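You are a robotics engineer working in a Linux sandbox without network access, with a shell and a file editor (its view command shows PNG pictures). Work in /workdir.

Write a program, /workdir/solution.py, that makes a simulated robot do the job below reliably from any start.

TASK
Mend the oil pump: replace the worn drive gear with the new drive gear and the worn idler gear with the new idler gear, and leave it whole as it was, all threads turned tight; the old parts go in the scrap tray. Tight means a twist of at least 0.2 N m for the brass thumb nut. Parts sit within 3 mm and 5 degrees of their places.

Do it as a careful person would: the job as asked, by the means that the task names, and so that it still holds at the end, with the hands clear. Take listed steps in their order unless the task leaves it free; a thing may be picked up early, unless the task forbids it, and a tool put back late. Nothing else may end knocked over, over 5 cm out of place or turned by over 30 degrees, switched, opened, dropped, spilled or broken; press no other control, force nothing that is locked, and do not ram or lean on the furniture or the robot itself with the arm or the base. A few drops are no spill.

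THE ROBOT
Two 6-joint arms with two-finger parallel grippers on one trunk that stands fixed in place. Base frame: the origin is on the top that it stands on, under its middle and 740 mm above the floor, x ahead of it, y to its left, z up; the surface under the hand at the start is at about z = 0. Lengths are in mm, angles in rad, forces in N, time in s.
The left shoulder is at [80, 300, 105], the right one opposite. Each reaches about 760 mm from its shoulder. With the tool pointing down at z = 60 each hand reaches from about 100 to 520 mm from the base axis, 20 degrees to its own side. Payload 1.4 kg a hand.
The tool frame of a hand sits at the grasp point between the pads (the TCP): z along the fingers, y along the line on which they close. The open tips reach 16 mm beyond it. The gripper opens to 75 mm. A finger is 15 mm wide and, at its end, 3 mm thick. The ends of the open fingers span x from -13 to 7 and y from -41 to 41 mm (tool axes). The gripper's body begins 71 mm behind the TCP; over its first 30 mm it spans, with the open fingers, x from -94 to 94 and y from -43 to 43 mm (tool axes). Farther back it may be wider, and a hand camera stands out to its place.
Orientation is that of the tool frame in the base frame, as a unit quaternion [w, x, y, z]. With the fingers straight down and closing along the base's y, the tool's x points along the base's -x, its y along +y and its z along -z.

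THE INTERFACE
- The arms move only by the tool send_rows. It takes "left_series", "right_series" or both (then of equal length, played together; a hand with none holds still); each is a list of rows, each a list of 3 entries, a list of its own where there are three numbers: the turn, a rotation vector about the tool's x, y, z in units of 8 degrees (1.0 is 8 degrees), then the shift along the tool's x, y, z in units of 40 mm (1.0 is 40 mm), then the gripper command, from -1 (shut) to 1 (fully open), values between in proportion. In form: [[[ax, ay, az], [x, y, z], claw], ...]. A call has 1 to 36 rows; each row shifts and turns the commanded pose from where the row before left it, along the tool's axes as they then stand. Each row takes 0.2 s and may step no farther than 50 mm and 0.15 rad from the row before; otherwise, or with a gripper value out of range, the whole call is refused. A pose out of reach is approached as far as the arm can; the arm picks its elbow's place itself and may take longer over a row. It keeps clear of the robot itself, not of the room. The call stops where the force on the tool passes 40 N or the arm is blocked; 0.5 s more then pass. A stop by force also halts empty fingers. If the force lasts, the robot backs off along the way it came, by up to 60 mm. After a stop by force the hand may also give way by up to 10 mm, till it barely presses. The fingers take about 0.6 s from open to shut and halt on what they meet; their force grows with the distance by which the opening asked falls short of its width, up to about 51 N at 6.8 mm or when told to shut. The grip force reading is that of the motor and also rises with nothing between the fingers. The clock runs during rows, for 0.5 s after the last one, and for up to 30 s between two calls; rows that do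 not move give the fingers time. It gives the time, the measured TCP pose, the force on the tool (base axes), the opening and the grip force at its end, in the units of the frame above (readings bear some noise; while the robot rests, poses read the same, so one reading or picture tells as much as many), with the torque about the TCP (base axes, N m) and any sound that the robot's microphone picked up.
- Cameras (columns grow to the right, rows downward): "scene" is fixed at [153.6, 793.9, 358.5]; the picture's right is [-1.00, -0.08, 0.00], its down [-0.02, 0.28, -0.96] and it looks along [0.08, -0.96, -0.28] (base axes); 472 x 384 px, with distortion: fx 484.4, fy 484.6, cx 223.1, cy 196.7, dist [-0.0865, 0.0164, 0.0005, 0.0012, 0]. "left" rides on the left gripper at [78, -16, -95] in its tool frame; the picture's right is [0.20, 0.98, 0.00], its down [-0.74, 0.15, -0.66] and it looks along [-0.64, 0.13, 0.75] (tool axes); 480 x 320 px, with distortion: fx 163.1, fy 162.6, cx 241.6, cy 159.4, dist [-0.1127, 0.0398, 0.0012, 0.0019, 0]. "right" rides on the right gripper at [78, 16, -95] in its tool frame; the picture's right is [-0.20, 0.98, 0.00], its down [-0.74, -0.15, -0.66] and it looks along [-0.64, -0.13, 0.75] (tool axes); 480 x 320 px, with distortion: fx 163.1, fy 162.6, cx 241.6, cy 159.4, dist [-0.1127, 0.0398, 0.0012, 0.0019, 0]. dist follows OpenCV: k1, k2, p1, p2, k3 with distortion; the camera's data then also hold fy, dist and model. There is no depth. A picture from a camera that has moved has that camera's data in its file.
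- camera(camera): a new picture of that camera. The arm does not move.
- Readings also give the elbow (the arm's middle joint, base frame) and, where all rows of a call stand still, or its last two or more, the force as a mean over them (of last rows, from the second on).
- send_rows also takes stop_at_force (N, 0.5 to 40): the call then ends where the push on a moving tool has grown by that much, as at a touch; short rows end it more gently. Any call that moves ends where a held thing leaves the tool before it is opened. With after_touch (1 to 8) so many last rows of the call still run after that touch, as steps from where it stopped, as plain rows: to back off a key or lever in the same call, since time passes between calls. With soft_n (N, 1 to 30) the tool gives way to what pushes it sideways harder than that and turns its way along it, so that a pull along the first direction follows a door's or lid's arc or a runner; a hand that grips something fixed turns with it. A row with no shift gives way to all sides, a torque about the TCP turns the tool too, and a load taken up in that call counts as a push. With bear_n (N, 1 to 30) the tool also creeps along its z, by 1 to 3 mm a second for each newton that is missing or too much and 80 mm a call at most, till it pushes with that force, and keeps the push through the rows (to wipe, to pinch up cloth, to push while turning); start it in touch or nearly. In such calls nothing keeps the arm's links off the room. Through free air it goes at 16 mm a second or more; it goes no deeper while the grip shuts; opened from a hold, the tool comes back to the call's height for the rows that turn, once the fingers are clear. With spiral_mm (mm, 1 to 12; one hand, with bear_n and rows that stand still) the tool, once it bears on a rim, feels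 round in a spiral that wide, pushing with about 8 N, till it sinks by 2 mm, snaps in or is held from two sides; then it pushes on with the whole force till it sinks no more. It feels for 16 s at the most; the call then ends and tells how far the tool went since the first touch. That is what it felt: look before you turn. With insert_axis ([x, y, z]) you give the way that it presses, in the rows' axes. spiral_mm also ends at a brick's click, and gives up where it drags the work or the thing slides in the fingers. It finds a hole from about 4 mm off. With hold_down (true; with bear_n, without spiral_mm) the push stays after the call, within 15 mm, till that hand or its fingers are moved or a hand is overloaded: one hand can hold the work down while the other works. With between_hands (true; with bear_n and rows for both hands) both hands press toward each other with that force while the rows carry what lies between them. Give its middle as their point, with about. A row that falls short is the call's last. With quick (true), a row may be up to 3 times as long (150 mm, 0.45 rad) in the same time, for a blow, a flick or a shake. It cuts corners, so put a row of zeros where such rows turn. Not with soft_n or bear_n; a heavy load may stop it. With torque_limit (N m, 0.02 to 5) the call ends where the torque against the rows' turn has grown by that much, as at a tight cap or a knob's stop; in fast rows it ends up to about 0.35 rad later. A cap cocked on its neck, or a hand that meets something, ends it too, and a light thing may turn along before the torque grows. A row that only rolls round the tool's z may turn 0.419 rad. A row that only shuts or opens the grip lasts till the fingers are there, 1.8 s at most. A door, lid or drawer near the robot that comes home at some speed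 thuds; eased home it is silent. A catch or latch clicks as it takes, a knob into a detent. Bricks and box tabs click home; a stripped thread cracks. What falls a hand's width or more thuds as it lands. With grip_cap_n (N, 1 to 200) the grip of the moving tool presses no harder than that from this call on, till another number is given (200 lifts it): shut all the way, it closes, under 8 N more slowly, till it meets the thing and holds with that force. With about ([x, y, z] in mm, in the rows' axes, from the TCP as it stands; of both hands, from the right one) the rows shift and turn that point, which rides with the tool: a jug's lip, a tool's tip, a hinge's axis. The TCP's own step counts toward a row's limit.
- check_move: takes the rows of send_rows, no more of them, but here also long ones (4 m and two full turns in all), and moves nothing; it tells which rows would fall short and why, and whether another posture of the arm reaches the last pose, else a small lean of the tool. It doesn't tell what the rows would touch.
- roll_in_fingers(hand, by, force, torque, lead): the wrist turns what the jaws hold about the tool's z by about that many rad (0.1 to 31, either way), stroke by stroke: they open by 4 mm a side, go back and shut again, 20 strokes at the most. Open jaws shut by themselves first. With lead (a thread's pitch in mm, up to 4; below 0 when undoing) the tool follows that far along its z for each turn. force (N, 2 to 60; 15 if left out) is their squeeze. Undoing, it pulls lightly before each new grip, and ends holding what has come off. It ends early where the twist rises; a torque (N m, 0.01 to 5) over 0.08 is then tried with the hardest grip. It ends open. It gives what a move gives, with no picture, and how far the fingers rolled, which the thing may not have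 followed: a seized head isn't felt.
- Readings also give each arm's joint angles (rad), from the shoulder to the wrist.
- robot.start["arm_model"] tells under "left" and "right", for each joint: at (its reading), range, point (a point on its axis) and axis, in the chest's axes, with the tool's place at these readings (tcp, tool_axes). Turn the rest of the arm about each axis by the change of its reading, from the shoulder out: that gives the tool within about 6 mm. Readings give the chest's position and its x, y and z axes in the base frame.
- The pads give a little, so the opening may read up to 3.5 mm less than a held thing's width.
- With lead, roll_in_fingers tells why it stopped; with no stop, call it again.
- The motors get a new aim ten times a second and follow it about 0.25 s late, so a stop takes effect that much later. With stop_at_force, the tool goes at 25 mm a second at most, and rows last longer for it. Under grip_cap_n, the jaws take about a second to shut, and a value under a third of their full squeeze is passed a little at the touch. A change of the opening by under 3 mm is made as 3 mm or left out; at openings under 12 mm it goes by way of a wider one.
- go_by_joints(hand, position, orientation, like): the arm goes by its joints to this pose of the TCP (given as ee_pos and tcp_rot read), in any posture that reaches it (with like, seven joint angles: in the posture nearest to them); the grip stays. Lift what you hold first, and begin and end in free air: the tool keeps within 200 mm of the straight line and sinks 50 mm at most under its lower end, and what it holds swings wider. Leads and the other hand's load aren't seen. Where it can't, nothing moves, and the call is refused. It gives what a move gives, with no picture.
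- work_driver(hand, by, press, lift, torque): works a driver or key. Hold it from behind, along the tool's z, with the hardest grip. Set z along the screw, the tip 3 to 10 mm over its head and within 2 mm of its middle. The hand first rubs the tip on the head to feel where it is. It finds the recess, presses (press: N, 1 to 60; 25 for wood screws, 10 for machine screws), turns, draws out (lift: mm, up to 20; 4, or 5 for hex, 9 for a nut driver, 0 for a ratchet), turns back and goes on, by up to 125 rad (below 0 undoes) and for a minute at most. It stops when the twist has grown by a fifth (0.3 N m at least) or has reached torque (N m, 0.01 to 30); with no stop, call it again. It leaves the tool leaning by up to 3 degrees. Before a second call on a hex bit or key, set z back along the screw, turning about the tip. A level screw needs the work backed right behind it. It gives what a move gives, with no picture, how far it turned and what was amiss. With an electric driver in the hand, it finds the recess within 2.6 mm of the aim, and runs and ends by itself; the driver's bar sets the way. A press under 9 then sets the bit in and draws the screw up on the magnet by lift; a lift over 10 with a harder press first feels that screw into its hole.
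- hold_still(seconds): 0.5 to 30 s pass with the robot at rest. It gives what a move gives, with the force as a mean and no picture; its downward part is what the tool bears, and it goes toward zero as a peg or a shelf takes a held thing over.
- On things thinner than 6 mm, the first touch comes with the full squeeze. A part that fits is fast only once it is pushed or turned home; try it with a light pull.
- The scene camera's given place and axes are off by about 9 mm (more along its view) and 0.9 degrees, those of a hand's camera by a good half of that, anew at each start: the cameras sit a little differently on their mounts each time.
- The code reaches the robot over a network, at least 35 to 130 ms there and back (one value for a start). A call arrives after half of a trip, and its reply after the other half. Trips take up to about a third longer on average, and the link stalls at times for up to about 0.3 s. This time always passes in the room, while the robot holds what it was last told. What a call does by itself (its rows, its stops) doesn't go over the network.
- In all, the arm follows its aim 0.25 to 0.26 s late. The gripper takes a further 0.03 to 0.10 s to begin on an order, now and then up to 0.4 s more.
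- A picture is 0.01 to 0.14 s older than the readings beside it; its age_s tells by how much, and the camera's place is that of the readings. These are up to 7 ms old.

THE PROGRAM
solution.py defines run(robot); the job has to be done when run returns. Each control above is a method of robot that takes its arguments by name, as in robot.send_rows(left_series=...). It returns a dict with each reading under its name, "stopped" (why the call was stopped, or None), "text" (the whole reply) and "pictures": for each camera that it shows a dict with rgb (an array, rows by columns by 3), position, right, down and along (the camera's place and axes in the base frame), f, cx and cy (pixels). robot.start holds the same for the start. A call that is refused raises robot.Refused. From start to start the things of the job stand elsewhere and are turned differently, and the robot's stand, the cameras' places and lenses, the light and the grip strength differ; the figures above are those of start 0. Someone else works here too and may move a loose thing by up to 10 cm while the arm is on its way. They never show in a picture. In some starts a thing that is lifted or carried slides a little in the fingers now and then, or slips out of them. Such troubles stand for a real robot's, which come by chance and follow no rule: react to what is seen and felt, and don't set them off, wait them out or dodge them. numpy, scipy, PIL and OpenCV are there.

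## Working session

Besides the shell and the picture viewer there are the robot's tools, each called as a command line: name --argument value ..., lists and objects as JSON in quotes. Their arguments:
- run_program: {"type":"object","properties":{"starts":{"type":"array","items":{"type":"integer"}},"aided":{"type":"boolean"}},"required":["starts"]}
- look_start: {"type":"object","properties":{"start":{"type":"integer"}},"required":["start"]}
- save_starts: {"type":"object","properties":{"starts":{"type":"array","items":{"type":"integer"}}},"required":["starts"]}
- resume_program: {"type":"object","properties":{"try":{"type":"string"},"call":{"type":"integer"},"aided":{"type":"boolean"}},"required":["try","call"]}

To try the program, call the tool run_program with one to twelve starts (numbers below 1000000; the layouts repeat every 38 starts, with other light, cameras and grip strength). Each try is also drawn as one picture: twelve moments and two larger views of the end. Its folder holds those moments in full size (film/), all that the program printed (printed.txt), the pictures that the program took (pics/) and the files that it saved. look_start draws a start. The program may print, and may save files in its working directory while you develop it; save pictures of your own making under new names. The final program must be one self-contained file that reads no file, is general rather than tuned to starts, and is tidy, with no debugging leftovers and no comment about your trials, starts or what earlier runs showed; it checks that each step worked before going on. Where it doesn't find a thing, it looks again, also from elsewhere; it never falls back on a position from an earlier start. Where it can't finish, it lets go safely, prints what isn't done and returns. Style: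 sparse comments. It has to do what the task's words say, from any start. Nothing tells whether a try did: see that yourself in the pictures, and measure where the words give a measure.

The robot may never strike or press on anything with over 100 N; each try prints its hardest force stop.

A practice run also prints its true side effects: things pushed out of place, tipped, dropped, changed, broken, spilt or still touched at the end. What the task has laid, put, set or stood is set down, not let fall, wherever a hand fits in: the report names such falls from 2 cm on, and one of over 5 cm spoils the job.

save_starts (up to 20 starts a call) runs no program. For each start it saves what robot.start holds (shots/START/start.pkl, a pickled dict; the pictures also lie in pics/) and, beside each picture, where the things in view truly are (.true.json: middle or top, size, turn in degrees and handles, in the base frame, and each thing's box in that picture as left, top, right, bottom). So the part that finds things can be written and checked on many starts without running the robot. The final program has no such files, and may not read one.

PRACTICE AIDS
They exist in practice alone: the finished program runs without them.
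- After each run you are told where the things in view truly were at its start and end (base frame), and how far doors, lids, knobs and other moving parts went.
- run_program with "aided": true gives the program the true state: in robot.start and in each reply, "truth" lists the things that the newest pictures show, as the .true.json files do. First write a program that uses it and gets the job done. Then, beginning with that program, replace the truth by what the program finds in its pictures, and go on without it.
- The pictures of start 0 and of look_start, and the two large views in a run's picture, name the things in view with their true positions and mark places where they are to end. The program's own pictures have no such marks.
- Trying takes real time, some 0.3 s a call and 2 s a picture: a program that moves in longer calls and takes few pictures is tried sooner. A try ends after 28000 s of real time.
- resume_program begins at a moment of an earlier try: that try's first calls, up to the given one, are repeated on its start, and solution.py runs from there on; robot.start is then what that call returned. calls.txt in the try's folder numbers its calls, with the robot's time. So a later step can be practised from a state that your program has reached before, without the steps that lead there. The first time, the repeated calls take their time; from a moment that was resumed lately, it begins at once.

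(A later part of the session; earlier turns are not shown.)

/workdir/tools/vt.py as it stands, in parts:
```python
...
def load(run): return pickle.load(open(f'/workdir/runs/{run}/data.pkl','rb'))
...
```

View /workdir/view/a.png

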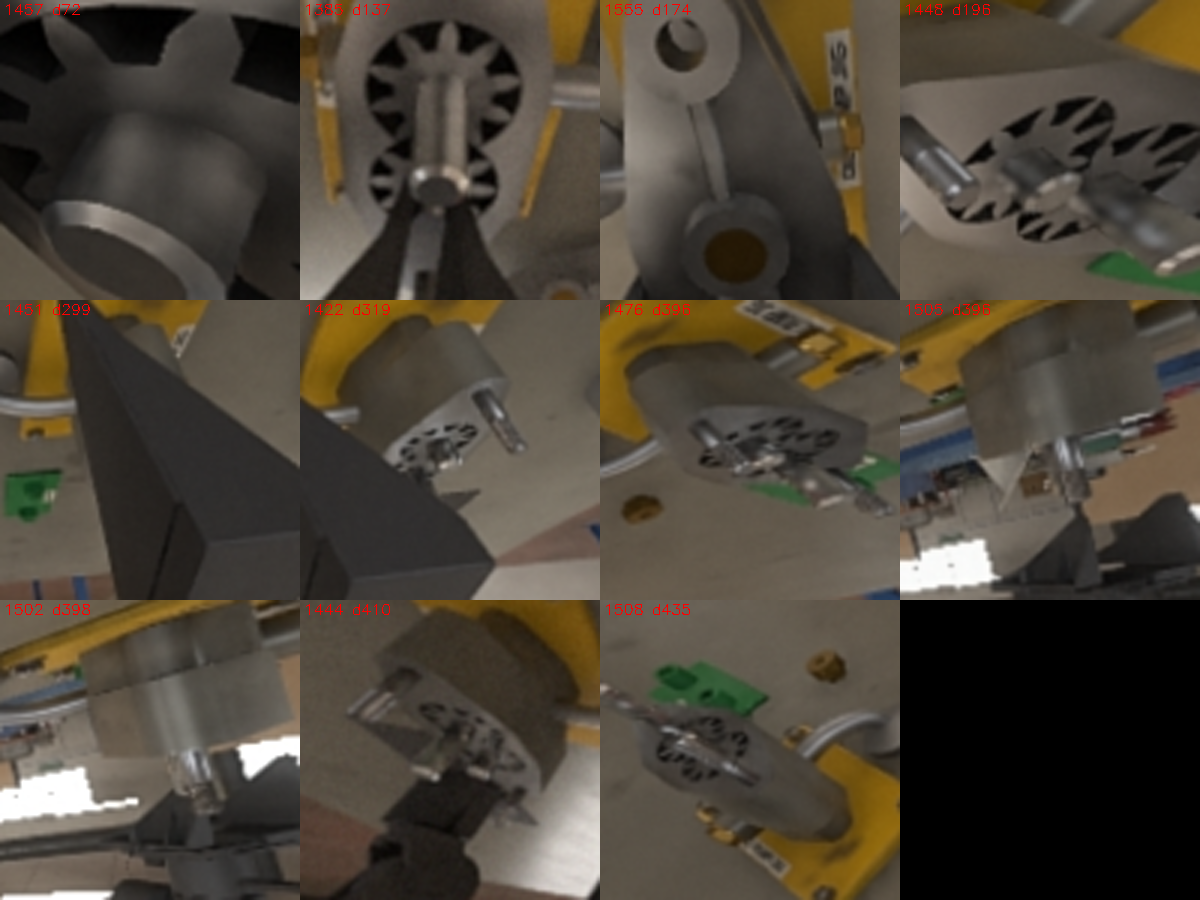

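View /workdir/runs/092_start1145/film.png

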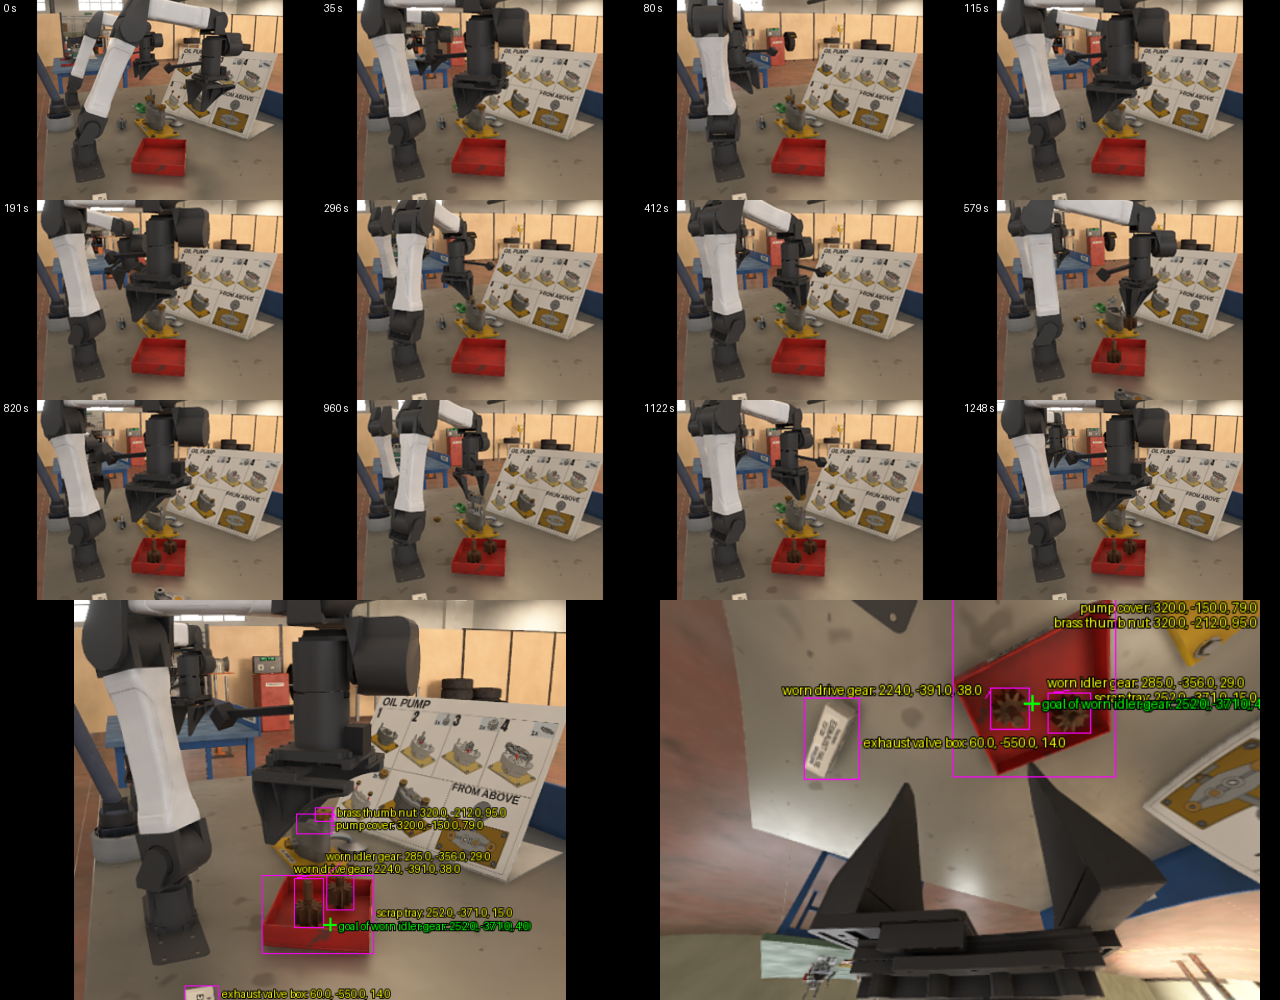

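```bash
cd /workdir && python3 - <<'E'
import glob,json,cv2,numpy as np
fs=sorted((f for f in glob.glob('runs/092_start1145/pics/*.json') if 'true' not in f),key=lambda f:int(f.split('/')[-1].split('_')[0]))
ims=[]
for f in fs:
    n=int(f.split('/')[-1].split('_')[0])
    if 300<=n<=375:
        j=json.load(open(f));print(n,f.split('_')[-1],np.round(j['position']),np.round(j['along'],2),{k:v for k,v in j.items() if 'time' in k})
        im=cv2.resize(cv2.imread(f[:-5]+'.png'),(300,200),interpolation=cv2.INTER_AREA);cv2.putText(im,f.split('/')[-1][:-5],(3,14),0,.5,(0,0,255),1);ims.append(im)
while len(ims)%5: ims.append(0*ims[0])
cv2.imwrite('view/a.png',np.vstack([np.hstack(ims[i:i+5]) for i in range(0,len(ims),5)]))
E
python3 -m py_compile solution.py && grep -n -E "open\(|imwrite|pickle|truth|\.save|import " solution.py | head -20; grep -c "#" solution.py
```

```text
302 right.json [ 209. -384.  225.] [ 0.62  0.22 -0.76] {}
304 right.json [ 209. -384.  183.] [ 0.62  0.22 -0.75] {}
310 right.json [ 212. -386.  194.] [ 0.59  0.24 -0.77] {}
314 left.json [451. 177. 193.] [-0.12  0.1  -0.99] {}
318 left.json [448. 176. 174.] [-0.12  0.09 -0.99] {}
320 left.json [446. 168. 152.] [-0.11  0.1  -0.99] {}
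323 left.json [447. 168. 190.] [-0.11  0.1  -0.99] {}
331 left.json [164. 160. 227.] [ 0.6  -0.53 -0.6 ] {}
334 left.json [138.  -6. 228.] [ 0.69  0.4  -0.6 ] {}
338 left.json [330. 193. 222.] [-0.29 -0.78 -0.56] {}
341 left.json [283.  46. 260.] [ 0.3   0.46 -0.84] {}
344 left.json [189. 118. 187.] [ 0.57 -0.56 -0.6 ] {}
347 left.json [153. -46. 188.] [ 0.71  0.36 -0.61] {}
350 left.json [354. 145. 182.] [-0.32 -0.76 -0.56] {}
363 right.json [213.   5. 160.] [ 0.63  0.03 -0.78] {}
366 right.json [215.   9. 148.] [ 0.64  0.04 -0.76] {}
369 right.json [215.   8. 124.] [ 0.65  0.04 -0.76] {}
372 right.json [216.   9. 163.] [ 0.64  0.04 -0.76] {}
374 right.json [101. -56. 155.] [ 0.27  0.61 -0.74] {}
6:import itertools
7:import re
8:from collections import namedtuple
9:from contextlib import suppress
10:from functools import cached_property, lru_cache
11:from operator import itemgetter
13:import cv2
14:import numpy as np
15:from scipy.spatial.distance import cdist
16:from scipy.spatial.transform import Rotation
31
```

View /workdir/view/a.png

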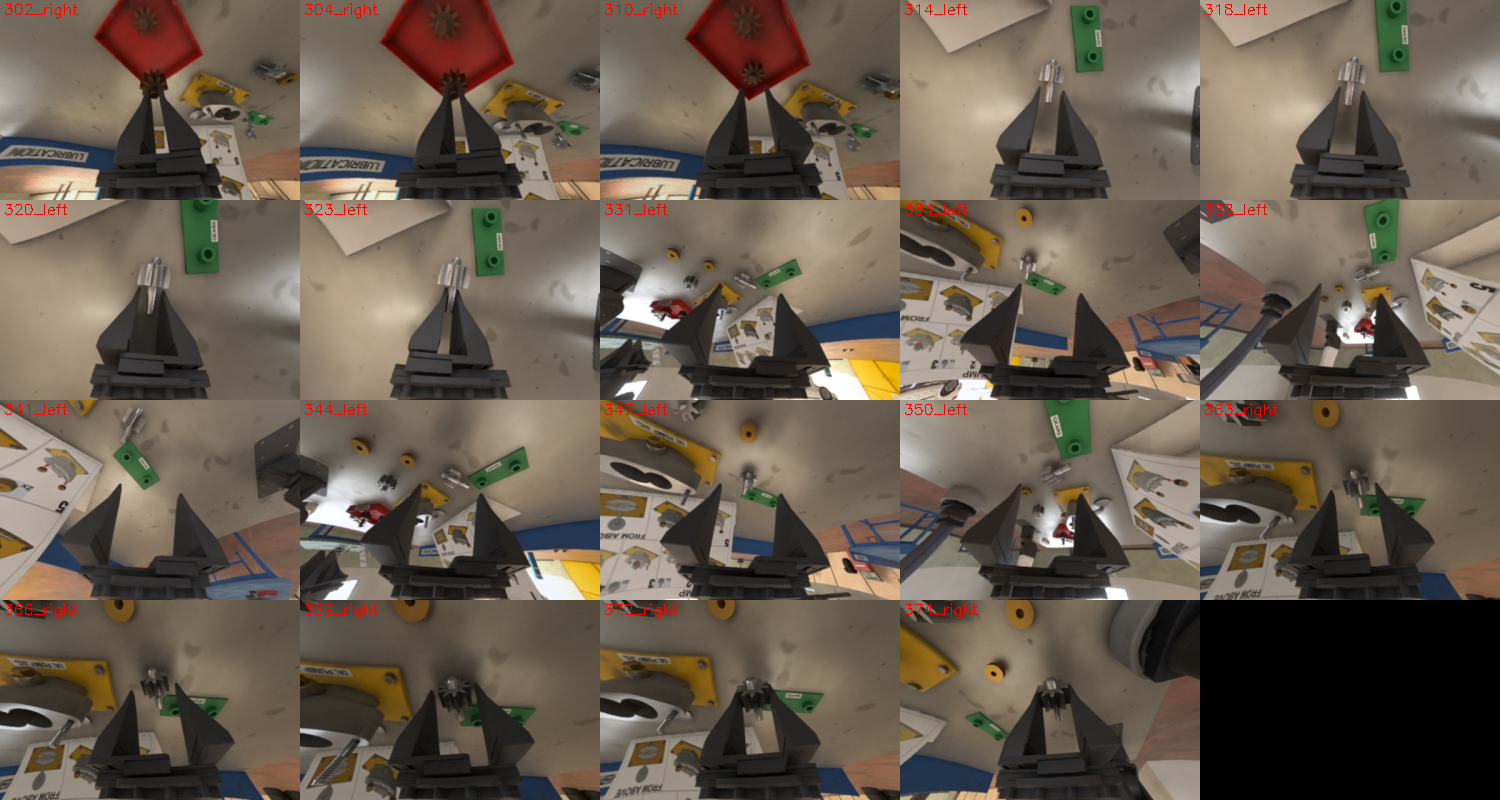

